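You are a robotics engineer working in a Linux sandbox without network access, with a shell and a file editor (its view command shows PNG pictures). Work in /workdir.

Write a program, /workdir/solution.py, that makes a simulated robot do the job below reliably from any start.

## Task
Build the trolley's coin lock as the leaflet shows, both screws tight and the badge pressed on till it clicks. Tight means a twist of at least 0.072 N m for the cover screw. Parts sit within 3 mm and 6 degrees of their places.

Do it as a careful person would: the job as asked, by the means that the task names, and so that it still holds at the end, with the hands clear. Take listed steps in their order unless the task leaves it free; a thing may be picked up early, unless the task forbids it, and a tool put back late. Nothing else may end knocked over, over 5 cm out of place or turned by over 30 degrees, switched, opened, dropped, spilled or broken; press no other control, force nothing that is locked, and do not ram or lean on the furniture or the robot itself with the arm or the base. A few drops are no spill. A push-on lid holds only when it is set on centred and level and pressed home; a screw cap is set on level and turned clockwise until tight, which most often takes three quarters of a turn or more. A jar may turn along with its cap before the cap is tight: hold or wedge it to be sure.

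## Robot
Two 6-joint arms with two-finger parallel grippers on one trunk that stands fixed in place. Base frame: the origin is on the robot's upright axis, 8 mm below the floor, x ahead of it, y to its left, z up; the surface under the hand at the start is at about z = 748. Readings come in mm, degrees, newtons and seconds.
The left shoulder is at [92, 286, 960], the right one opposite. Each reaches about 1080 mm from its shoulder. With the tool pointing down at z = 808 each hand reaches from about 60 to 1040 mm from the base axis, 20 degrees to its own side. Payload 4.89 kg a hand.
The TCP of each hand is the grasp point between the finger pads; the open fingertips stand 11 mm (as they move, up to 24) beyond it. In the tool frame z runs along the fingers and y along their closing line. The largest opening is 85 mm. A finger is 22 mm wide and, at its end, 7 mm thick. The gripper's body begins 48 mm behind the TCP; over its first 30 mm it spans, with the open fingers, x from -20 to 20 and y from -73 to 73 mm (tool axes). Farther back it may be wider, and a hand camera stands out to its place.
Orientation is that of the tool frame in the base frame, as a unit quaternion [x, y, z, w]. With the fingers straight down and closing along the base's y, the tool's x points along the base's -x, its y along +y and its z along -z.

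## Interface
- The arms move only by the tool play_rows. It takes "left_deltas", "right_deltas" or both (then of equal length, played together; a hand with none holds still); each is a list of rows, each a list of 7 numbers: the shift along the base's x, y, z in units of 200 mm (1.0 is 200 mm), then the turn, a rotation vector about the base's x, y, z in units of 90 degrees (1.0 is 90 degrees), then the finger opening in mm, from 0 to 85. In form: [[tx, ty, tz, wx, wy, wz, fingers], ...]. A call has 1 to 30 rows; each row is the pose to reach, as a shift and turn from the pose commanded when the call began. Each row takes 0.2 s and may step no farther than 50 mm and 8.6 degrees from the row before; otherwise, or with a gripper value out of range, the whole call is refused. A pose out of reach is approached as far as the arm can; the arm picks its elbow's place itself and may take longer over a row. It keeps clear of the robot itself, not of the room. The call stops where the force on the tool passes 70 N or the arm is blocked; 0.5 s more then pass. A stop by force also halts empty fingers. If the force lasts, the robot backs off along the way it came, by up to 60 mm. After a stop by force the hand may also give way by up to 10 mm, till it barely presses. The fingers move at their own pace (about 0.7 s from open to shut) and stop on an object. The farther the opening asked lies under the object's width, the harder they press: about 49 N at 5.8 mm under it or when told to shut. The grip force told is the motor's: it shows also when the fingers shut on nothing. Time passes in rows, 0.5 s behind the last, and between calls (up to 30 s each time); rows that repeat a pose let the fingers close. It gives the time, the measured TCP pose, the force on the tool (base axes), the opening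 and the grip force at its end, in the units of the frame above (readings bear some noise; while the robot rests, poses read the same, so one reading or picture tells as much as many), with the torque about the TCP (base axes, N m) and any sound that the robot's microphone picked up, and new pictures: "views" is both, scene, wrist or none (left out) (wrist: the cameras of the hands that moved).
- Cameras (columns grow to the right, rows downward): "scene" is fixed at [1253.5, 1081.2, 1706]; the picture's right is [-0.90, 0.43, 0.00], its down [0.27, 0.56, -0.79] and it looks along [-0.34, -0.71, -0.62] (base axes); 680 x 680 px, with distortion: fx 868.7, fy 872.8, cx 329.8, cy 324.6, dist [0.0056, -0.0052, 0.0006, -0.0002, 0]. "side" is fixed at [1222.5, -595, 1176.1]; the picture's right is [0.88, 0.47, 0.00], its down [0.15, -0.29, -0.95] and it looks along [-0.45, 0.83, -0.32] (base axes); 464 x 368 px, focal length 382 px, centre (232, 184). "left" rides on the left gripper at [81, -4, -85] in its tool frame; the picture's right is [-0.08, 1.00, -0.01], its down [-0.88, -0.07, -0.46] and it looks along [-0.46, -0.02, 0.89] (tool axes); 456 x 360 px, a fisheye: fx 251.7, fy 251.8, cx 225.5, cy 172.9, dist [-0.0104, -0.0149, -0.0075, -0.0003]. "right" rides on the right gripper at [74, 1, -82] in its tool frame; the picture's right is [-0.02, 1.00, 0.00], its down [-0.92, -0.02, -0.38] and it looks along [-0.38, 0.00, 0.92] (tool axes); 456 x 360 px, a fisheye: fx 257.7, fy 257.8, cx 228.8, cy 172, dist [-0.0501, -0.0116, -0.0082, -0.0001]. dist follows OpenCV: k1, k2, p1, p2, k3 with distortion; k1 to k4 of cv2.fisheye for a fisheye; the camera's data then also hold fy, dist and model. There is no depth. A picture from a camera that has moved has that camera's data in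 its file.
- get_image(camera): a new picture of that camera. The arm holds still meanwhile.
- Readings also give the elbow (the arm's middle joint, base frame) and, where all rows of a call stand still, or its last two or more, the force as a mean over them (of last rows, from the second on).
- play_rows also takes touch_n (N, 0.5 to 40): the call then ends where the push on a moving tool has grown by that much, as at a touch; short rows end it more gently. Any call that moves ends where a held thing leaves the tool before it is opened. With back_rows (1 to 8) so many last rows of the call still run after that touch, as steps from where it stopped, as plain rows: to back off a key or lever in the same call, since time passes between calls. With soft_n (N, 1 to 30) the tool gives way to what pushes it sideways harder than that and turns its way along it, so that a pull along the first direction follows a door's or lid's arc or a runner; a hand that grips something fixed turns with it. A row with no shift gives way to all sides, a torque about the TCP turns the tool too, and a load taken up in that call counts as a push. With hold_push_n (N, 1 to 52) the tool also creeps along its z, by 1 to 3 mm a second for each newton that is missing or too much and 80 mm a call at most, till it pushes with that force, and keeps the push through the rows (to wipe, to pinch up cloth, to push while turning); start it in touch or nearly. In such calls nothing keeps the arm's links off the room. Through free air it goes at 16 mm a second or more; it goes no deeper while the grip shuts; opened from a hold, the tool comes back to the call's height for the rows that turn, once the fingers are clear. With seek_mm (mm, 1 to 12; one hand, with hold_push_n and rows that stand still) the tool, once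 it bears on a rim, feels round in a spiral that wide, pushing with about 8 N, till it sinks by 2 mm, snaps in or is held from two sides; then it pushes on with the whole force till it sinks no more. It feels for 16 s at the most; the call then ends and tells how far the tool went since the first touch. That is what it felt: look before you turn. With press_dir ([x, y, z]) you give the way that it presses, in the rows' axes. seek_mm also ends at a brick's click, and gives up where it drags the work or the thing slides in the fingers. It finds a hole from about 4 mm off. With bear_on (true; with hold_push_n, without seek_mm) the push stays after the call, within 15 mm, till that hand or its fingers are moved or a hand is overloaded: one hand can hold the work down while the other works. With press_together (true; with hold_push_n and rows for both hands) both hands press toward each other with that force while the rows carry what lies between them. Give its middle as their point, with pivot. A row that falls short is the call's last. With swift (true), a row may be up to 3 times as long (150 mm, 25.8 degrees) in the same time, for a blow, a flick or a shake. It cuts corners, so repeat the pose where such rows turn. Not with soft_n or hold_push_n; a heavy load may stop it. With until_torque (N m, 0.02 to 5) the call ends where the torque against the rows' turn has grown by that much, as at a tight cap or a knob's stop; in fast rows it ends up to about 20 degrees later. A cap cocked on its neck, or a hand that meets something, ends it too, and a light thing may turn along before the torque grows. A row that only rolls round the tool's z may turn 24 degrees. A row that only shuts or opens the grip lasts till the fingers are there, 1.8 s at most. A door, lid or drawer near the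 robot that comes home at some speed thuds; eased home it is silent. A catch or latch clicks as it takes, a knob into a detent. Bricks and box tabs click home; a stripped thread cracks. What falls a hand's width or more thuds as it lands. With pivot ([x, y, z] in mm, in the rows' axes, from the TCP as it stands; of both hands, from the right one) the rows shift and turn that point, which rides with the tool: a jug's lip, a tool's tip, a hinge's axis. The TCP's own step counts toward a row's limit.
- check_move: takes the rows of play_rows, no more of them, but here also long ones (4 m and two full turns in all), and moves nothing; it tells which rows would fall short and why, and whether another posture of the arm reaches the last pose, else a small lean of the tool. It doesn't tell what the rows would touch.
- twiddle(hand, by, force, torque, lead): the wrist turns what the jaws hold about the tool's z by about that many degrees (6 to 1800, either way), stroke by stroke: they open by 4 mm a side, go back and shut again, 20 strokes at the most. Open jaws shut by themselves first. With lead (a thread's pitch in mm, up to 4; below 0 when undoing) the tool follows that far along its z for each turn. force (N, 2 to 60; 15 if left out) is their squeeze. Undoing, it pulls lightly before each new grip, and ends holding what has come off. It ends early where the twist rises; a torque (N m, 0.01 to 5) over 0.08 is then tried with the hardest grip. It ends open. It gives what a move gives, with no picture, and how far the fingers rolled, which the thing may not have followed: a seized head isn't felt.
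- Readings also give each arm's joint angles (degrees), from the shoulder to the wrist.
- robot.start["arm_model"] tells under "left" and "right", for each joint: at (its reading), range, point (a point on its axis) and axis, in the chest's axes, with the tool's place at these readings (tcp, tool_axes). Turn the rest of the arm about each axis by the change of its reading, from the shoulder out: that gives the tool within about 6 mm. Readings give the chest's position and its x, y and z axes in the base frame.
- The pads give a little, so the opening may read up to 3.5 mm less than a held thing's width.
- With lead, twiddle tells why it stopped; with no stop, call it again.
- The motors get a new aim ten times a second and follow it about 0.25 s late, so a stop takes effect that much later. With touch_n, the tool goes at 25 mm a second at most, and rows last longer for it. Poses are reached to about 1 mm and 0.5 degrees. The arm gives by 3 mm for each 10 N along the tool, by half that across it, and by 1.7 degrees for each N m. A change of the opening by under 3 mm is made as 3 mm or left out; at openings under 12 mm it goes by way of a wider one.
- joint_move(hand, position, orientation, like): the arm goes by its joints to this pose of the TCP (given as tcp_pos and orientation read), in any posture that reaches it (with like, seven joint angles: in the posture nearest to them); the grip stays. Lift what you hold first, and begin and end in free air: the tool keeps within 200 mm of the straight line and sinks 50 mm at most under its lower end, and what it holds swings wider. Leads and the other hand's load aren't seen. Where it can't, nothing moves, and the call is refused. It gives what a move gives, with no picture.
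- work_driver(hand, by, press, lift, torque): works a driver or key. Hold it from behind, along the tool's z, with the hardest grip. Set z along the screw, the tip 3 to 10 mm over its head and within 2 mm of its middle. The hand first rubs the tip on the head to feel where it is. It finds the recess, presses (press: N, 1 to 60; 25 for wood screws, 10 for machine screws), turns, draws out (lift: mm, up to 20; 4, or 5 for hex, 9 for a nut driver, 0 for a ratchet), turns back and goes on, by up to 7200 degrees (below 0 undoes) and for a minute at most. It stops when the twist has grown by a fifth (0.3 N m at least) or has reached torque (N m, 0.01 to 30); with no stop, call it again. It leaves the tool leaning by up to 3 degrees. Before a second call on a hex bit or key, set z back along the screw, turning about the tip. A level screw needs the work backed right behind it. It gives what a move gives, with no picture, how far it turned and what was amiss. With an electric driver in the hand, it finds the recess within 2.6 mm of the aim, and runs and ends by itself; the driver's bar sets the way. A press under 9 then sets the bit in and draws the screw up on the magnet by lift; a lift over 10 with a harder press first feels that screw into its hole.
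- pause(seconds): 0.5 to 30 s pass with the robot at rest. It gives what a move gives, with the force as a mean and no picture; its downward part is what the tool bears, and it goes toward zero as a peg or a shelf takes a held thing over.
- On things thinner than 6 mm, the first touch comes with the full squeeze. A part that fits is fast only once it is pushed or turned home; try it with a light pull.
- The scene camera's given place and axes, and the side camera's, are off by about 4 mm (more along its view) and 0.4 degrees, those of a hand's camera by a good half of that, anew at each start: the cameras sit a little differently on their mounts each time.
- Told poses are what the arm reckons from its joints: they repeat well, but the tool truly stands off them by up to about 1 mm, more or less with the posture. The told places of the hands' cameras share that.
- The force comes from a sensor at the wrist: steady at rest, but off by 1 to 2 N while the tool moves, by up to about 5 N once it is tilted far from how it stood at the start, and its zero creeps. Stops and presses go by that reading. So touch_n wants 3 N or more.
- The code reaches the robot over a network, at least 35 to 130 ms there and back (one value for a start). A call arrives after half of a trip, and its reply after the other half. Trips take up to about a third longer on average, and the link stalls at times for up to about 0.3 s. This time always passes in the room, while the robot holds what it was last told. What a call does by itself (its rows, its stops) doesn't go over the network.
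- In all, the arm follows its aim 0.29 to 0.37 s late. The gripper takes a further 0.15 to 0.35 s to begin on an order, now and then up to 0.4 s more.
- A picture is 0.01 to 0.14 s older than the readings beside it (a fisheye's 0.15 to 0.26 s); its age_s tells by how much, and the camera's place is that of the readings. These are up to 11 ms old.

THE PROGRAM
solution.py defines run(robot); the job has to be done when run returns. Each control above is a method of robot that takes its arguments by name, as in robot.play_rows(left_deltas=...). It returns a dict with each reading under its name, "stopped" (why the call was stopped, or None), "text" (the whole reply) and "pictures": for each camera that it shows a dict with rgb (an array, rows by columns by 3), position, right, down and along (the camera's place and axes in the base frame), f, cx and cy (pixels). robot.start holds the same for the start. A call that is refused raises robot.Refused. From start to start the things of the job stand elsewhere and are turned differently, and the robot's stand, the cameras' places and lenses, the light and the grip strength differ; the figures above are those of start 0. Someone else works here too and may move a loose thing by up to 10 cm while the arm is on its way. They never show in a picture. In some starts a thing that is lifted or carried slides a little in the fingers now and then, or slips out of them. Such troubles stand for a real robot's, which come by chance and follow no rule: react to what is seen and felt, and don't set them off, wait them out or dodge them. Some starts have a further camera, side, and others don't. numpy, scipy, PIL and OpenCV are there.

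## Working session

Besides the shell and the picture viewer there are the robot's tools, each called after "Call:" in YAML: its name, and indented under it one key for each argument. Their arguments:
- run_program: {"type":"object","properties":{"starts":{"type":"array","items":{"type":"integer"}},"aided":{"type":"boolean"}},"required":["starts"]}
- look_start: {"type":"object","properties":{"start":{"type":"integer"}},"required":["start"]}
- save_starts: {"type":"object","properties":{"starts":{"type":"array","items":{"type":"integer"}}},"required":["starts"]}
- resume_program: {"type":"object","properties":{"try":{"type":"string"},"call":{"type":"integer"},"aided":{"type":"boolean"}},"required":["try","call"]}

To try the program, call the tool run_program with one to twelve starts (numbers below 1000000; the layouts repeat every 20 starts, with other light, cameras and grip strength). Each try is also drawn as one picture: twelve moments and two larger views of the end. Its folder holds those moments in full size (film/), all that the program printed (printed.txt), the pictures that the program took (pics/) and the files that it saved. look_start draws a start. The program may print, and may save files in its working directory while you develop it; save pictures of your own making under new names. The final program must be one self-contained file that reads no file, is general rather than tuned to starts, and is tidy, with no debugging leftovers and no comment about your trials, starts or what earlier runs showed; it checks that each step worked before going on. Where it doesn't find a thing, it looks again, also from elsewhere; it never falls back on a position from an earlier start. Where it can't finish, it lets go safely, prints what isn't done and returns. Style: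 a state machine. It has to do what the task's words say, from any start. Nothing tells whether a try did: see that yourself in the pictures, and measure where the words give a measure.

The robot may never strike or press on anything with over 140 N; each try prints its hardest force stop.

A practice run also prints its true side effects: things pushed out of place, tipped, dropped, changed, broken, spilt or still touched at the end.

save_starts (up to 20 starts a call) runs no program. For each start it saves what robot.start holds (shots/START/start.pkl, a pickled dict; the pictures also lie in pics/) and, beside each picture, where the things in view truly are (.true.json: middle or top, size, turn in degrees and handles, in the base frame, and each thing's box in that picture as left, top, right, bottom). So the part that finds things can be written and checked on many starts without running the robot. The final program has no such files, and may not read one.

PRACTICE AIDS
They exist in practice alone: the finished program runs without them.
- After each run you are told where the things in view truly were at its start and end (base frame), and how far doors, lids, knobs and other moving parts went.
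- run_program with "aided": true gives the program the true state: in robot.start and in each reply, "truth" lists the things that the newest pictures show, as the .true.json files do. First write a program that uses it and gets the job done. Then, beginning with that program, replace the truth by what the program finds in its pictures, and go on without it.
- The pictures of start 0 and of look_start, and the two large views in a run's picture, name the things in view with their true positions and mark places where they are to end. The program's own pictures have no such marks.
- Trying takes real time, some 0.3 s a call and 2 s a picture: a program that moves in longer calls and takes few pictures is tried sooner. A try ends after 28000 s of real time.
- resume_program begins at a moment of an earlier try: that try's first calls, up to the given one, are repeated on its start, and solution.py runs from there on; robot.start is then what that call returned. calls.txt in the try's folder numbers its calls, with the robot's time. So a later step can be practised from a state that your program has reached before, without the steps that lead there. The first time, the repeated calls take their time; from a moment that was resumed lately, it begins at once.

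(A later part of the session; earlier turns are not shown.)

Call:
run_program:
  starts: [112,113,114,115]
  aided: true

```text
start 112: the program ran to its end; ended at 1021 s after 474 calls; force stops 0; side effects: none; picture: runs/036_start112/film.png
truly, at the start (base frame, mm): coin drawer middle [1018.0, -88.0, 746.0], turned 94.0 degrees; locking slide middle [929.0, -153.0, 746.0], turned 124.0 degrees; chain anchor middle [794.0, 464.0, 746.0], turned -179.0 degrees; pawl buffer middle [882.0, 294.0, 749.0], turned 95.0 degrees; pawl middle [744.0, -50.0, 743.0], turned 77.0 degrees; pawl buffer middle [878.0, 339.0, 749.0], turned 95.0 degrees; pawl middle [836.0, -146.0, 743.0], turned -68.0 degrees; guide plate middle [830.0, -243.0, 743.0], turned 72.0 degrees; lock cover middle [795.0, 283.0, 752.0], turned 74.0 degrees; cover screw middle [890.0, 204.0, 758.0], turned 95.0 degrees; cover screw middle [886.0, 249.0, 758.0], turned 95.0 degrees; coin badge middle [752.0, -129.0, 744.0], turned -161.0 degrees; electric cross screwdriver middle [723.0, 398.0, 897.0], turned 95.0 degrees; leaflet middle [574.0, -68.0, 881.0], turned 100.0 degrees; way bar (green end pushed in: it drives in; red: o middle [728.0, 398.0, 847.0], slid to 5.0 (shut -5.0, open 5.0); cross screwdriver middle [713.0, 482.0, 839.0], turned 95.0 degrees
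truly, at the end (base frame, mm): coin drawer middle [1014.0, -72.0, 746.0], turned 118.0 degrees; locking slide middle [777.0, 84.0, 801.0], turned 95.0 degrees; chain anchor middle [734.0, 80.0, 801.0], turned -85.0 degrees; pawl buffer middle [768.0, 62.0, 801.0], turned 170.0 degrees; pawl middle [777.0, 71.0, 803.0], turned 97.0 degrees; pawl buffer middle [764.0, 104.0, 801.0], turned -134.0 degrees; pawl middle [775.0, 96.0, 803.0], turned 95.0 degrees; guide plate middle [776.0, 84.0, 814.0], turned 95.0 degrees; lock cover middle [795.0, 283.0, 752.0], turned 74.0 degrees; cover screw middle [890.0, 204.0, 758.0], turned 95.0 degrees; cover screw middle [886.0, 249.0, 758.0], turned 95.0 degrees; coin badge middle [752.0, -129.0, 744.0], turned -161.0 degrees; electric cross screwdriver middle [723.0, 398.0, 897.0], turned 95.0 degrees; cross screwdriver middle [713.0, 482.0, 839.0], turned 95.0 degrees; stock carton middle [575.0, -467.0, 791.0], turned 93.0 degrees; way bar (green end pushed in: it drives in; red: o middle [728.0, 398.0, 847.0], slid to 5.0 (shut -5.0, open 5.0)
truly, parts that move: way bar (green end pushed in: it drives in; red: o slides from -5 (shut) to 5 (open) mm: 5 at the start, 5 to 5 on the way, 5 at the end; electric cross screwdriver shaft turns from 0 (shut) to 360 (open) degrees: 0 at the start, 0 to 0 on the way, 0 at the end
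Trouble: forced
Trouble: forced
Trouble: forced
Trouble: the coin drawer wasn't gripped
Trouble: the coin drawer wasn't gripped
Trouble: the coin drawer wasn't gripped
Trouble: the coin drawer wasn't gripped
Trouble: the coin drawer wasn't gripped
Trouble: the coin drawer wasn't gripped
Trouble: the coin drawer wasn't gripped
Trouble: the coin drawer wasn't gripped
Trouble: the coin drawer wasn't gripped
Trouble: the coin drawer wasn't gripped
Trouble: the coin drawer wasn't gripped
Not done: seat the coin drawer, seat the lock cover, seat the cover screw, seat the cover screw, seat the coin badge, tighten a cover screw, tighten a cover screw, press the badge on

start 113: the program ran to its end; ended at 915 s after 422 calls; force stops 6, the hardest at 104 N; side effects: lock body is still touched; picture: runs/036_start113/film.png
truly, at the start (base frame, mm): coin drawer middle [809.0, -208.0, 746.0], turned 71.0 degrees; locking slide middle [718.0, -168.0, 746.0], turned 64.0 degrees; chain anchor middle [913.0, -216.0, 746.0], turned 66.0 degrees; pawl buffer middle [894.0, 211.0, 750.0], turned 88.0 degrees; pawl middle [850.0, -112.0, 744.0], turned 105.0 degrees; pawl buffer middle [895.0, 256.0, 750.0], turned 88.0 degrees; pawl middle [796.0, -349.0, 744.0], turned 72.0 degrees; guide plate middle [725.0, -346.0, 744.0], turned 88.0 degrees; lock cover middle [774.0, 184.0, 753.0], turned 65.0 degrees; cover screw middle [891.0, 121.0, 759.0], turned 88.0 degrees; cover screw middle [893.0, 166.0, 759.0], turned 88.0 degrees; coin badge middle [983.0, 238.0, 744.0], turned 142.0 degrees; stock carton middle [522.0, -450.0, 794.0], turned 125.0 degrees; stock carton middle [546.0, 493.0, 782.0], turned 53.0 degrees; cross screwdriver middle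 [748.0, 417.0, 840.0], turned 88.0 degrees; leaflet middle [565.0, 2.0, 864.0], turned 85.0 degrees
truly, at the end (base frame, mm): coin drawer middle [809.0, -208.0, 746.0], turned 71.0 degrees; locking slide middle [767.0, 14.0, 802.0], turned 88.0 degrees; chain anchor middle [723.0, 15.0, 801.0], turned 88.0 degrees; pawl buffer middle [754.0, -7.0, 802.0], turned -53.0 degrees; pawl middle [850.0, -112.0, 744.0], turned 105.0 degrees; pawl buffer middle [761.0, 39.0, 803.0], turned 91.0 degrees; pawl middle [758.0, 29.0, 804.0], turned 63.0 degrees; guide plate middle [725.0, -346.0, 744.0], turned 88.0 degrees; lock cover middle [774.0, 184.0, 753.0], turned 65.0 degrees; cover screw middle [891.0, 121.0, 759.0], turned 88.0 degrees; cover screw middle [893.0, 166.0, 759.0], turned 88.0 degrees; coin badge middle [983.0, 238.0, 744.0], turned 142.0 degrees; leaflet middle [565.0, 2.0, 864.0], turned 85.0 degrees; way bar (green end pushed in: it drives in; red: o middle [753.0, 332.0, 847.0], slid to 5.0 (shut -5.0, open 5.0); electric cross screwdriver shaft middle [747.0, 332.0, 794.0], turned to 0.0 degrees (shut 0.0, open 360.0); electric cross screwdriver middle [748.0, 332.0, 898.0], turned 88.0 degrees
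truly, parts that move: way bar (green end pushed in: it drives in; red: o slides from -5 (shut) to 5 (open) mm: 5 at the start, 5 to 5 on the way, 5 at the end; electric cross screwdriver shaft turns from 0 (shut) to 360 (open) degrees: 0 at the start, 0 to 0 on the way, 0 at the end
Trouble: forced
Trouble: forced
Trouble: forced
Trouble: forced
Trouble: the pawl wasn't gripped
Trouble: the pawl wasn't gripped
Trouble: the pawl wasn't gripped
Trouble: the pawl wasn't gripped
Trouble: what the left hand held slipped out
Trouble: what the left hand held slipped out
Trouble: what the left hand held slipped out
Trouble: the left arm was stopped (stopped in row 4 (left hand): the force on the tool passed its limit at 83 N (the readings are from after the stop); the commanded pose is now the measured one)
Trouble: the left arm was stopped (stopped in row 3 (left hand): the force on the tool passed its limit at 94 N (the readings are from after the stop); the commanded pose is now the measured one)
Trouble: the left arm was stopped (stopped in row 3 (left hand): the force on the tool passed its limit at 100 N (the readings are from after the stop); the commanded pose is now the measured one)
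Not done: seat the pawl, seat the pawl, seat the guide plate, seat the coin drawer, seat the lock cover, seat the cover screw, seat the cover screw, seat the coin badge, tighten a cover screw, tighten a cover screw, press the badge on

start 114: the program ran to its end; ended at 1625 s after 727 calls; force stops 0; side effects: none; picture: runs/036_start114/film.png
truly, at the start (base frame, mm): coin drawer middle [778.0, -83.0, 750.0], turned 92.0 degrees; locking slide middle [889.0, 65.0, 750.0], turned -119.0 degrees; chain anchor middle [1012.0, -121.0, 750.0], turned 132.0 degrees; pawl buffer middle [839.0, 348.0, 754.0], turned 98.0 degrees; pawl middle [801.0, -25.0, 748.0], turned -119.0 degrees; pawl buffer middle [833.0, 392.0, 754.0], turned 98.0 degrees; pawl middle [889.0, 2.0, 748.0], turned 76.0 degrees; guide plate middle [820.0, -172.0, 748.0], turned 101.0 degrees; lock cover middle [654.0, 318.0, 756.0], turned 75.0 degrees; cover screw middle [852.0, 259.0, 762.0], turned 98.0 degrees; cover screw middle [846.0, 303.0, 762.0], turned 98.0 degrees; coin badge middle [778.0, 391.0, 748.0], turned 90.0 degrees; electric cross screwdriver middle [675.0, 443.0, 902.0], turned 98.0 degrees; way bar (green end pushed in: it drives in; red: o middle [680.0, 443.0, 851.0], slid to 5.0 (shut -5.0, open 5.0); cross screwdriver middle [660.0, 526.0, 844.0], turned 98.0 degrees; electric cross screwdriver shaft middle [674.0, 442.0, 798.0], turned to 0.0 degrees (shut 0.0, open 360.0)
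truly, at the end (base frame, mm): coin drawer middle [778.0, -83.0, 750.0], turned 92.0 degrees; locking slide middle [748.0, 132.0, 805.0], turned -82.0 degrees; chain anchor middle [704.0, 126.0, 805.0], turned -82.0 degrees; pawl middle [801.0, -25.0, 748.0], turned -119.0 degrees; pawl buffer middle [833.0, 392.0, 754.0], turned 98.0 degrees; pawl middle [889.0, 2.0, 748.0], turned 76.0 degrees; guide plate middle [820.0, -172.0, 748.0], turned 101.0 degrees; lock cover middle [654.0, 318.0, 756.0], turned 75.0 degrees; cover screw middle [852.0, 259.0, 762.0], turned 98.0 degrees; cover screw middle [846.0, 303.0, 762.0], turned 98.0 degrees; coin badge middle [776.0, 392.0, 748.0], turned 88.0 degrees; electric cross screwdriver middle [675.0, 443.0, 902.0], turned 98.0 degrees; cross screwdriver middle [660.0, 526.0, 844.0], turned 98.0 degrees; way bar (green end pushed in: it drives in; red: o middle [680.0, 443.0, 851.0], slid to 5.0 (shut -5.0, open 5.0); stock carton middle [588.0, -386.0, 799.0], turned 134.0 degrees; electric cross screwdriver shaft middle [674.0, 442.0, 798.0], turned to 0.0 degrees (shut 0.0, open 360.0)
truly, parts that move: way bar (green end pushed in: it drives in; red: o slides from -5 (shut) to 5 (open) mm: 5 at the start, 5 to 5 on the way, 5 at the end; electric cross screwdriver shaft turns from 0 (shut) to 360 (open) degrees: 0 at the start, 0 to 0 on the way, 0 at the end
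Trouble: forced
Trouble: what the left hand held slipped out
Trouble: forced
Trouble: there is no way to take the pawl buffer
Trouble: there is no way to take the pawl buffer
Trouble: the pawl buffer wasn't found
Trouble: there is no way to take the pawl buffer
Trouble: the pawl buffer wasn't found
Trouble: the pawl buffer wasn't gripped
Trouble: the pawl buffer couldn't be brought to its place
Not done: seat the pawl buffer, seat the pawl buffer, seat the pawl, seat the pawl, seat the guide plate, seat the coin drawer, seat the lock cover, seat the cover screw, seat the cover screw, seat the coin badge, tighten a cover screw, tighten a cover screw, press the badge on

start 115: the program ran to its end; ended at 1812 s after 727 calls; force stops 1, the hardest at 75 N; side effects: none; picture: runs/036_start115/film.png
truly, at the start (base frame, mm): coin drawer middle [872.0, -172.0, 754.0], turned 66.0 degrees; locking slide middle [846.0, -369.0, 754.0], turned 68.0 degrees; chain anchor middle [807.0, 119.0, 754.0], turned 180.0 degrees; pawl buffer middle [903.0, 109.0, 758.0], turned 82.0 degrees; pawl middle [935.0, -288.0, 752.0], turned 39.0 degrees; pawl buffer middle [909.0, 154.0, 758.0], turned 82.0 degrees; pawl middle [782.0, -262.0, 752.0], turned 84.0 degrees; guide plate middle [700.0, -359.0, 752.0], turned 80.0 degrees; lock cover middle [684.0, 135.0, 761.0], turned 68.0 degrees; cover screw middle [891.0, 20.0, 766.0], turned 82.0 degrees; cover screw middle [897.0, 64.0, 766.0], turned 82.0 degrees; coin badge middle [718.0, -255.0, 752.0], turned -43.0 degrees; leaflet middle [550.0, -166.0, 890.0], turned 80.0 degrees; electric cross screwdriver middle [771.0, 245.0, 906.0], turned 82.0 degrees; way bar (green end pushed in: it drives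 in; red: o middle [776.0, 245.0, 855.0], slid to 5.0 (shut -5.0, open 5.0); cross screwdriver middle [780.0, 330.0, 848.0], turned 82.0 degrees
truly, at the end (base frame, mm): coin drawer middle [829.0, -212.0, 754.0], turned -117.0 degrees; locking slide middle [755.0, -73.0, 809.0], turned -98.0 degrees; chain anchor middle [712.0, -67.0, 809.0], turned -98.0 degrees; pawl buffer middle [741.0, -92.0, 810.0], turned 21.0 degrees; pawl middle [752.0, -85.0, 812.0], turned 83.0 degrees; pawl buffer middle [746.0, -51.0, 810.0], turned -68.0 degrees; pawl middle [755.0, -61.0, 812.0], turned 83.0 degrees; guide plate middle [754.0, -73.0, 822.0], turned 82.0 degrees; lock cover middle [684.0, 135.0, 761.0], turned 68.0 degrees; cover screw middle [891.0, 20.0, 766.0], turned 82.0 degrees; cover screw middle [897.0, 64.0, 766.0], turned 82.0 degrees; coin badge middle [718.0, -255.0, 752.0], turned -43.0 degrees; stock carton middle [421.0, -520.0, 799.0], turned 82.0 degrees; stock carton middle [602.0, 458.0, 786.0], turned 86.0 degrees; electric cross screwdriver middle [771.0, 245.0, 906.0], turned 82.0 degrees; leaflet middle [550.0, -166.0, 890.0], turned 80.0 degrees
truly, parts that move: way bar (green end pushed in: it drives in; red: o slides from -5 (shut) to 5 (open) mm: 5 at the start, 5 to 5 on the way, 5 at the end; electric cross screwdriver shaft turns from 0 (shut) to 360 (open) degrees: 0 at the start, 0 to 0 on the way, 0 at the end
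Trouble: forced
Trouble: forced
Trouble: forced
Trouble: the right arm was stopped (stopped in row 2 (right hand): the force on the tool passed its limit at 75 N (the readings are from after the stop); the commanded pose is now the measured one)
Trouble: forced
Trouble: forced
Trouble: the coin drawer couldn't be brought to its place
Not done: seat the coin drawer, seat the lock cover, seat the cover screw, seat the cover screw, seat the coin badge, tighten a cover screw, tighten a cover screw, press the badge on
```

```bash
cd /workdir && wc -c src/*.py && ls
```

```text
   627 src/_head.py
  2455 src/a_geometry.py
  8103 src/b_shapes.py
  4004 src/c_kinematics.py
 10446 src/d_view.py
  5937 src/d_vsearch.py
  4089 src/e_things.py
  6944 src/f_room.py
  7765 src/g_arm.py
  5700 src/h_parts.py
 12414 src/i_grasps.py
 13589 src/j_bench.py
  9940 src/k_hands.py
 13884 src/m_job.py
105897 total
dev
pics
runs
shots
solution.py
src
start0
tmp
```

```bash
cd /workdir && cat src/m_job.py
```

```text
# ---------------------------------------------------------------------------
# The job, as a state machine: each state does one thing and returns the next
# ---------------------------------------------------------------------------

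MOST_TROUBLES = 10
MOST_PLANS = 30
HARDEST_PUSH = 52
PATCHES = [(-45, 0, 15), (45, 0, 15), (150, 0, 60), *[(x, y, 60) for x in (-10, 150) for y in (-400, -200, 200, 400)]]


class Hopeless(Exception):
    """The job can't be finished."""


def unmoved(before, part):
    """Whether a part is still about at the pose for which a way was planned."""
    change = part.pose @ inverse(before)
    return norm(carry(change, part.middle) - part.middle) < 4 and abs(yaw_of(change)) < 6


def followed(way, before, part):
    """The way, moved along with its part from the pose that it was planned for."""
    start, now = carry(before, way.hold.point), carry(part.pose, way.hold.point)
    return replace(way, start=level(*now, yaw_of(part.pose @ inverse(before))) @ shift(*-start) @ way.start)


class Job:
    """slack are the seats of the screws still to tighten.

    leads are the spots at which a search has already turned up the part of the present step,
    and jolted tells that something may have knocked against the seated parts.
    """

    def __init__(self, robot):
        self.robot, self.hands = robot, Hands(robot)
        self.slack = [seat for kind, seat in STEPS if kind is COVER_SCREW]
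        self.clicked, self.jolted, self.leads = False, False, []
        self.part = self.way = self.goal = None
        self.plans = self.shifts = self.tries = self.troubles = 0

    @property
    def bench(self):
        return self.hands.bench

    @property
    def steps(self):
        """The steps whose seats are still empty."""
        parts = self.bench.parts if self.bench else []
        return [(kind, seat) for kind, seat in STEPS if not any(np.array_equal(part.seat, seat) for part in parts)]

    def run(self):
        state = self.survey
        while state:
            try:
                state = state()
            except (Trouble, Hopeless, ValueError, self.robot.Refused) as trouble:
                print(f"Trouble: {trouble}")
                self.troubles, self.jolted = self.troubles + 1, True
                if isinstance(trouble, Slipped):
                    self.hands.lose_load()
                state = self.give_up if isinstance(trouble, Hopeless) or self.troubles > MOST_TROUBLES else self.go_on

    def survey(self):
        self.hands.survey(self.troubles)
        return self.next_step

    def next_step(self):
        self.part, self.leads, self.plans, self.shifts, self.troubles = None, [], 0, 0, 0
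        for arm in self.hands.arms:
            arm.linkage.shunned.clear()
        return self.go_on

    def go_on(self):
        """Takes the present step up from where it stands."""
        load = self.hands.load
        if self.bench is None:
            return self.survey
        if load is self.bench.driver:
            return self.drive if self.slack else self.stow_driver
        if load:
            return self.seat if self.way.seats else self.set_down
        if self.slack and len(self.bench.seated(COVER_SCREW)) == len(SIDES):
            return self.fetch_driver
        if self.steps:
            return self.plan
        return self.finish if self.clicked else self.press_badge

    def plan(self):
        """Picks the part for this step and a way to bring it on toward its seat."""
        (kind, seat), bench = self.steps[0], self.bench
        self.plans += 1
        if self.plans > MOST_PLANS:
            raise Hopeless(f"the {kind.name} couldn't be brought to its place")
        arms, goal = self.hands.arms, bench.housing @ seat
        self.part = self.part or min(bench.loose(kind), key=lambda part: Planner(arms, bench, part).effort(goal))
        if not self.part.known:
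            return self.seek_part
        if self.jolted and self.part.middle[2] < bench.housing[2, 3] - POCKET_DEPTH and not bench.seated(LOCK_COVER):
            return self.recheck
        self.way = Planner(arms, bench, self.part).best_way(goal, 25 + 10 * self.shifts)
        if self.way is None:
            self.part.known = False
            raise Trouble(f"there is no way to take the {kind.name}")
        return self.approach

    def seek_part(self):
        """Looks for a lost part, first where it last was and then ever farther off."""
        part, bench, found = self.part, self.bench, []
        patches = [(part.middle, 60), *[(carry(bench.housing, (x, y, 0)), radius) for x, y, radius in PATCHES]]
        for count, (spot, radius) in enumerate(sorted(patches, key=lambda patch: norm(patch[0] - part.middle))):
            spot = np.r_[spot[:2], bench.table]
            for pose, merit in bench.rummage(part, self.hands.look_around(spot, radius), spot):
                doubts = sum(norm(lead - carry(pose, part.kind.shape.middle)) < 12 for lead in self.leads)
                found.append((pose, merit - 0.07 * doubts))
            if any(merit > max(CONVINCING, 0.6 - 0.05 * count) for _, merit in found):
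                break
        part.pose, part.known = best_of(found, part.kind.name), True
        self.leads.append(part.middle)
        return self.plan

    def recheck(self):
        """Looks whether the parts in the open housing still sit; the step of one that doesn't is done anew."""
        hands, bench, steps = self.hands, self.bench, len(self.steps)
        views = [hands.look_at(carry(bench.housing, spot), 160) for spot in ((5, -20, 5), (-30, 20, 5))]
        bench.measure_housing(views)
        for part in bench.parts:
            if part.seat is not None and max(bench.shown(part, view) for view in views) > 0.6:
                if not bench.sits(part, part.pose, views):
                    part.seat = None
        self.jolted = False
        return self.plan if len(self.steps) == steps else self.next_step

    def approach(self):
        """Looks at the part from above and from the hover, from where it is then taken."""
        hands, bench, part, way = self.hands, self.bench, self.part, self.way
        planned = part.pose
        hands.use(way.arm)
        first = hands.look_at(part.middle, like=way.start @ way.grasp)
        bench.review(first)
        if not (part.known and unmoved(planned, part)):
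            return self.plan
        if way.drags:
            hands.drag(part, followed(way, planned, part))
            return self.look_again
        second = hands.hover_over(followed(way, planned, part))
        if not (bench.confirm(part, [second]) and bench.confirm(part, [first, second]) and unmoved(planned, part)):
            return self.plan
        self.tries = 0
        hands.take(part, followed(way, planned, part))
        return self.go_on

    def set_down(self):
        hands = self.hands
        if strains(hands.arm, self.way.goal @ self.way.grasp, self.way.opening, self.bench.obstacles())[0] == np.inf:
            return self.set_aside
        hands.bring(self.way.goal)
        hands.lower(self.way.goal @ hands.way.grasp, 14)
        hands.release()
        self.part.pose = self.bench.on_table(self.part, self.part.levelled)
        return self.look_again

    def look_again(self):
        """Sees where a shifted part has come to rest."""
        self.shifts += 1
        self.bench.review(self.hands.look_at(self.part.middle))
        return self.plan

    def seat(self):
        hands, bench, kind = self.hands, self.bench, self.part.kind
        in_housing = inverse(bench.housing) @ self.way.goal
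        view = hands.bring(self.way.goal)
        bench.measure_housing([view], crates_for(kind.shape, view.tool @ hands.in_hand, 1))
        seat = self.steps[0][1]
        self.goal = seat @ turn(z=15 * round(yaw_of(in_housing) / 15))
        short = 4 * round((in_housing - seat)[2, 3] / 4) if kind is COVER_SCREW else 0
        goal, hands.arm.sounds = shift(z=short) @ bench.housing @ self.goal, ""
        self.tries += 1
        if self.tries > 2 + kind.threaded or not hands.can_hold_at(goal):
            return self.set_aside
        if kind.threaded:
            hands.thread(goal, kind.entry - short, self.tries - 1)
        else:
            hands.nest(goal)
        hands.release()
        return self.inspect

    def set_aside(self):
        """Finds a spot of the table for a part that has to be gripped anew."""
        ways = Planner(self.hands.arms, self.bench, self.part).set_downs(self.hands.way)
        if not ways:
            raise Hopeless(f"the {self.part.kind.name} can't be put down")
        self.way = ways[0]
        return self.set_down

    def inspect(self):
        """Checks that the part sits in its place; if it doesn't, it is taken again."""
        hands, bench, part = self.hands, self.bench, self.part
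        part.pose = bench.housing @ self.goal
        views = [hands.arm.look(), hands.look_at(part.middle, 160)]
        bench.measure_housing(views)
        if not bench.sits(part, bench.housing @ self.goal, views):
            raise Trouble(f"the {part.kind.name} doesn't sit in its place")
        part.seat = self.steps[0][1]
        if part.kind is LOCK_COVER:
            bench.measure_housing(views)
        return self.next_step

    def fetch_driver(self):
        hands, bench = self.hands, self.bench
        driver, planned = bench.driver, bench.driver.pose
        if not driver.known:
            raise Hopeless("the screwdriver is lost")
        heads = [carry(bench.housing @ seat, SCREW_HEAD) for seat in self.slack]
        way = next(iter(driver_pickings(hands.arms, driver.levelled, heads, bench.obstacles(driver))), None)
        if way is None:
            raise Hopeless("there is no way to bring the screwdriver to the screws")
        hands.use(way.arm)
        first = hands.look_at(carry(driver.pose, way.hold.point), 230 + 20 * self.troubles, like=way.start @ way.grasp)
        views = [first, hands.hover_over(way, DRIVER_LIFT)]
        if not bench.confirm(driver, views):
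            driver.known = True
            driver.pose = find_driver(Sweep(views, planned[:2, 3], 200, 2), bench.table)
            raise Trouble("the screwdriver has been moved")
        hands.take(driver, followed(way, planned, driver))
        hands.measure_load(hands.arm.look())
        bench.socket = upright(hands.taken_at @ hands.in_hand, (0, 0, SCREWDRIVER.entry))
        return self.next_step

    def drive(self):
        """Runs a screw in till the driver's clutch clicks."""
        hands, bench, arm = self.hands, self.bench, self.hands.arm
        head = carry(bench.housing @ self.slack[0], SCREW_HEAD)
        goal = driver_over(arm, hands.way.grasp, head, bench.obstacles())[1]
        view = hands.bring(goal, DRIVER_HOVER)
        bench.measure_housing([view], crates_for(DRIVER, view.tool @ hands.in_hand, 1))
        aside = arm.aim[:3, :2] @ around(2.5, 4)[self.troubles]
        tool = shift(*carry(bench.housing @ self.slack[0], SCREW_HEAD) - head + aside) @ goal @ inverse(hands.in_hand)
        arm.move(shift(z=12) @ tool, step=6)
        if arm.feel(shift(z=6) @ tool):
            arm.move(shift(z=5) @ arm.aim)
        arm.sounds = ""
        stopped = arm.call("work_driver", hand=arm.hand, by=7200, press=10, lift=4, torque=0.3)
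        arm.aim = arm.tool
        depth = tool[2, 3] - arm.tool[2, 3]
        hands.rise()
        if "click" not in arm.sounds or not 1 < depth < 11:
            raise Trouble(f"the screw didn't come tight ({stopped})")
        self.slack.pop(0)
        return self.next_step

    def stow_driver(self):
        hands = self.hands
        hands.bring(self.bench.socket, DRIVER_LIFT)
        hands.thread(self.bench.socket, SCREWDRIVER.entry, self.troubles)
        hands.release()
        return self.next_step

    def press_badge(self):
        """Presses on the badge with the shut fingers, ever harder, till it clicks."""
        hands, arm, badge = self.hands, self.hands.arm, self.bench.seated(COIN_BADGE)[0]
        hands.rise()
        arm.grip(0)
        top = carry(self.bench.housing @ badge.seat, [0, 0, BADGE.high[2] + fingertip(0)])
        tool = level(*top, arm.linkage.stance(arm.aim)[3]) @ DOWN
        hands.go(shift(z=HOVER) @ tool)
        hands.hover = arm.aim[2, 3]
        arm.move(shift(z=8) @ tool, step=12)
        arm.feel(shift(z=-5) @ tool)
        for force in (20, 35, HARDEST_PUSH, HARDEST_PUSH, 55, 58, 61):
            if force <= HARDEST_PUSH:
                arm.rest(10, hold_push_n=force, soft_n=2)
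            else:
                arm.play([shift(z=-np.clip(0.35 * (force - arm.reading("force")[2]), 0, 2)) @ arm.aim] * 3)
                arm.aim = arm.tool
            self.clicked = "snap" in arm.sounds or "click" in arm.sounds
            if self.clicked:
                break
        arm.ease()
        if not self.clicked:
            raise Trouble("the badge didn't click")
        return self.finish

    def give_up(self):
        """Puts back what is held, and says what is left to do."""
        hands = self.hands
        with contextlib.suppress(Trouble, ValueError, self.robot.Refused):
            if hands.load:
                spot = hands.taken_at @ hands.in_hand
                hands.bring(spot, DRIVER_LIFT if hands.load is self.bench.driver else HOVER)
                hands.lower(hands.taken_at, hands.hover - hands.taken_at[2, 3])
                hands.release()
        undone = [f"seat the {kind.name}" for kind, _ in self.steps] + ["tighten a cover screw"] * len(self.slack)
        print("Not done:", ", ".join(undone + ["press the badge on"]))
        return self.finish

    def finish(self):
        """Takes the hand clear of the work."""
        with contextlib.suppress(Trouble, ValueError, self.robot.Refused):
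            if self.bench:
                self.hands.park()


def run(robot):
    Job(robot).run()
```

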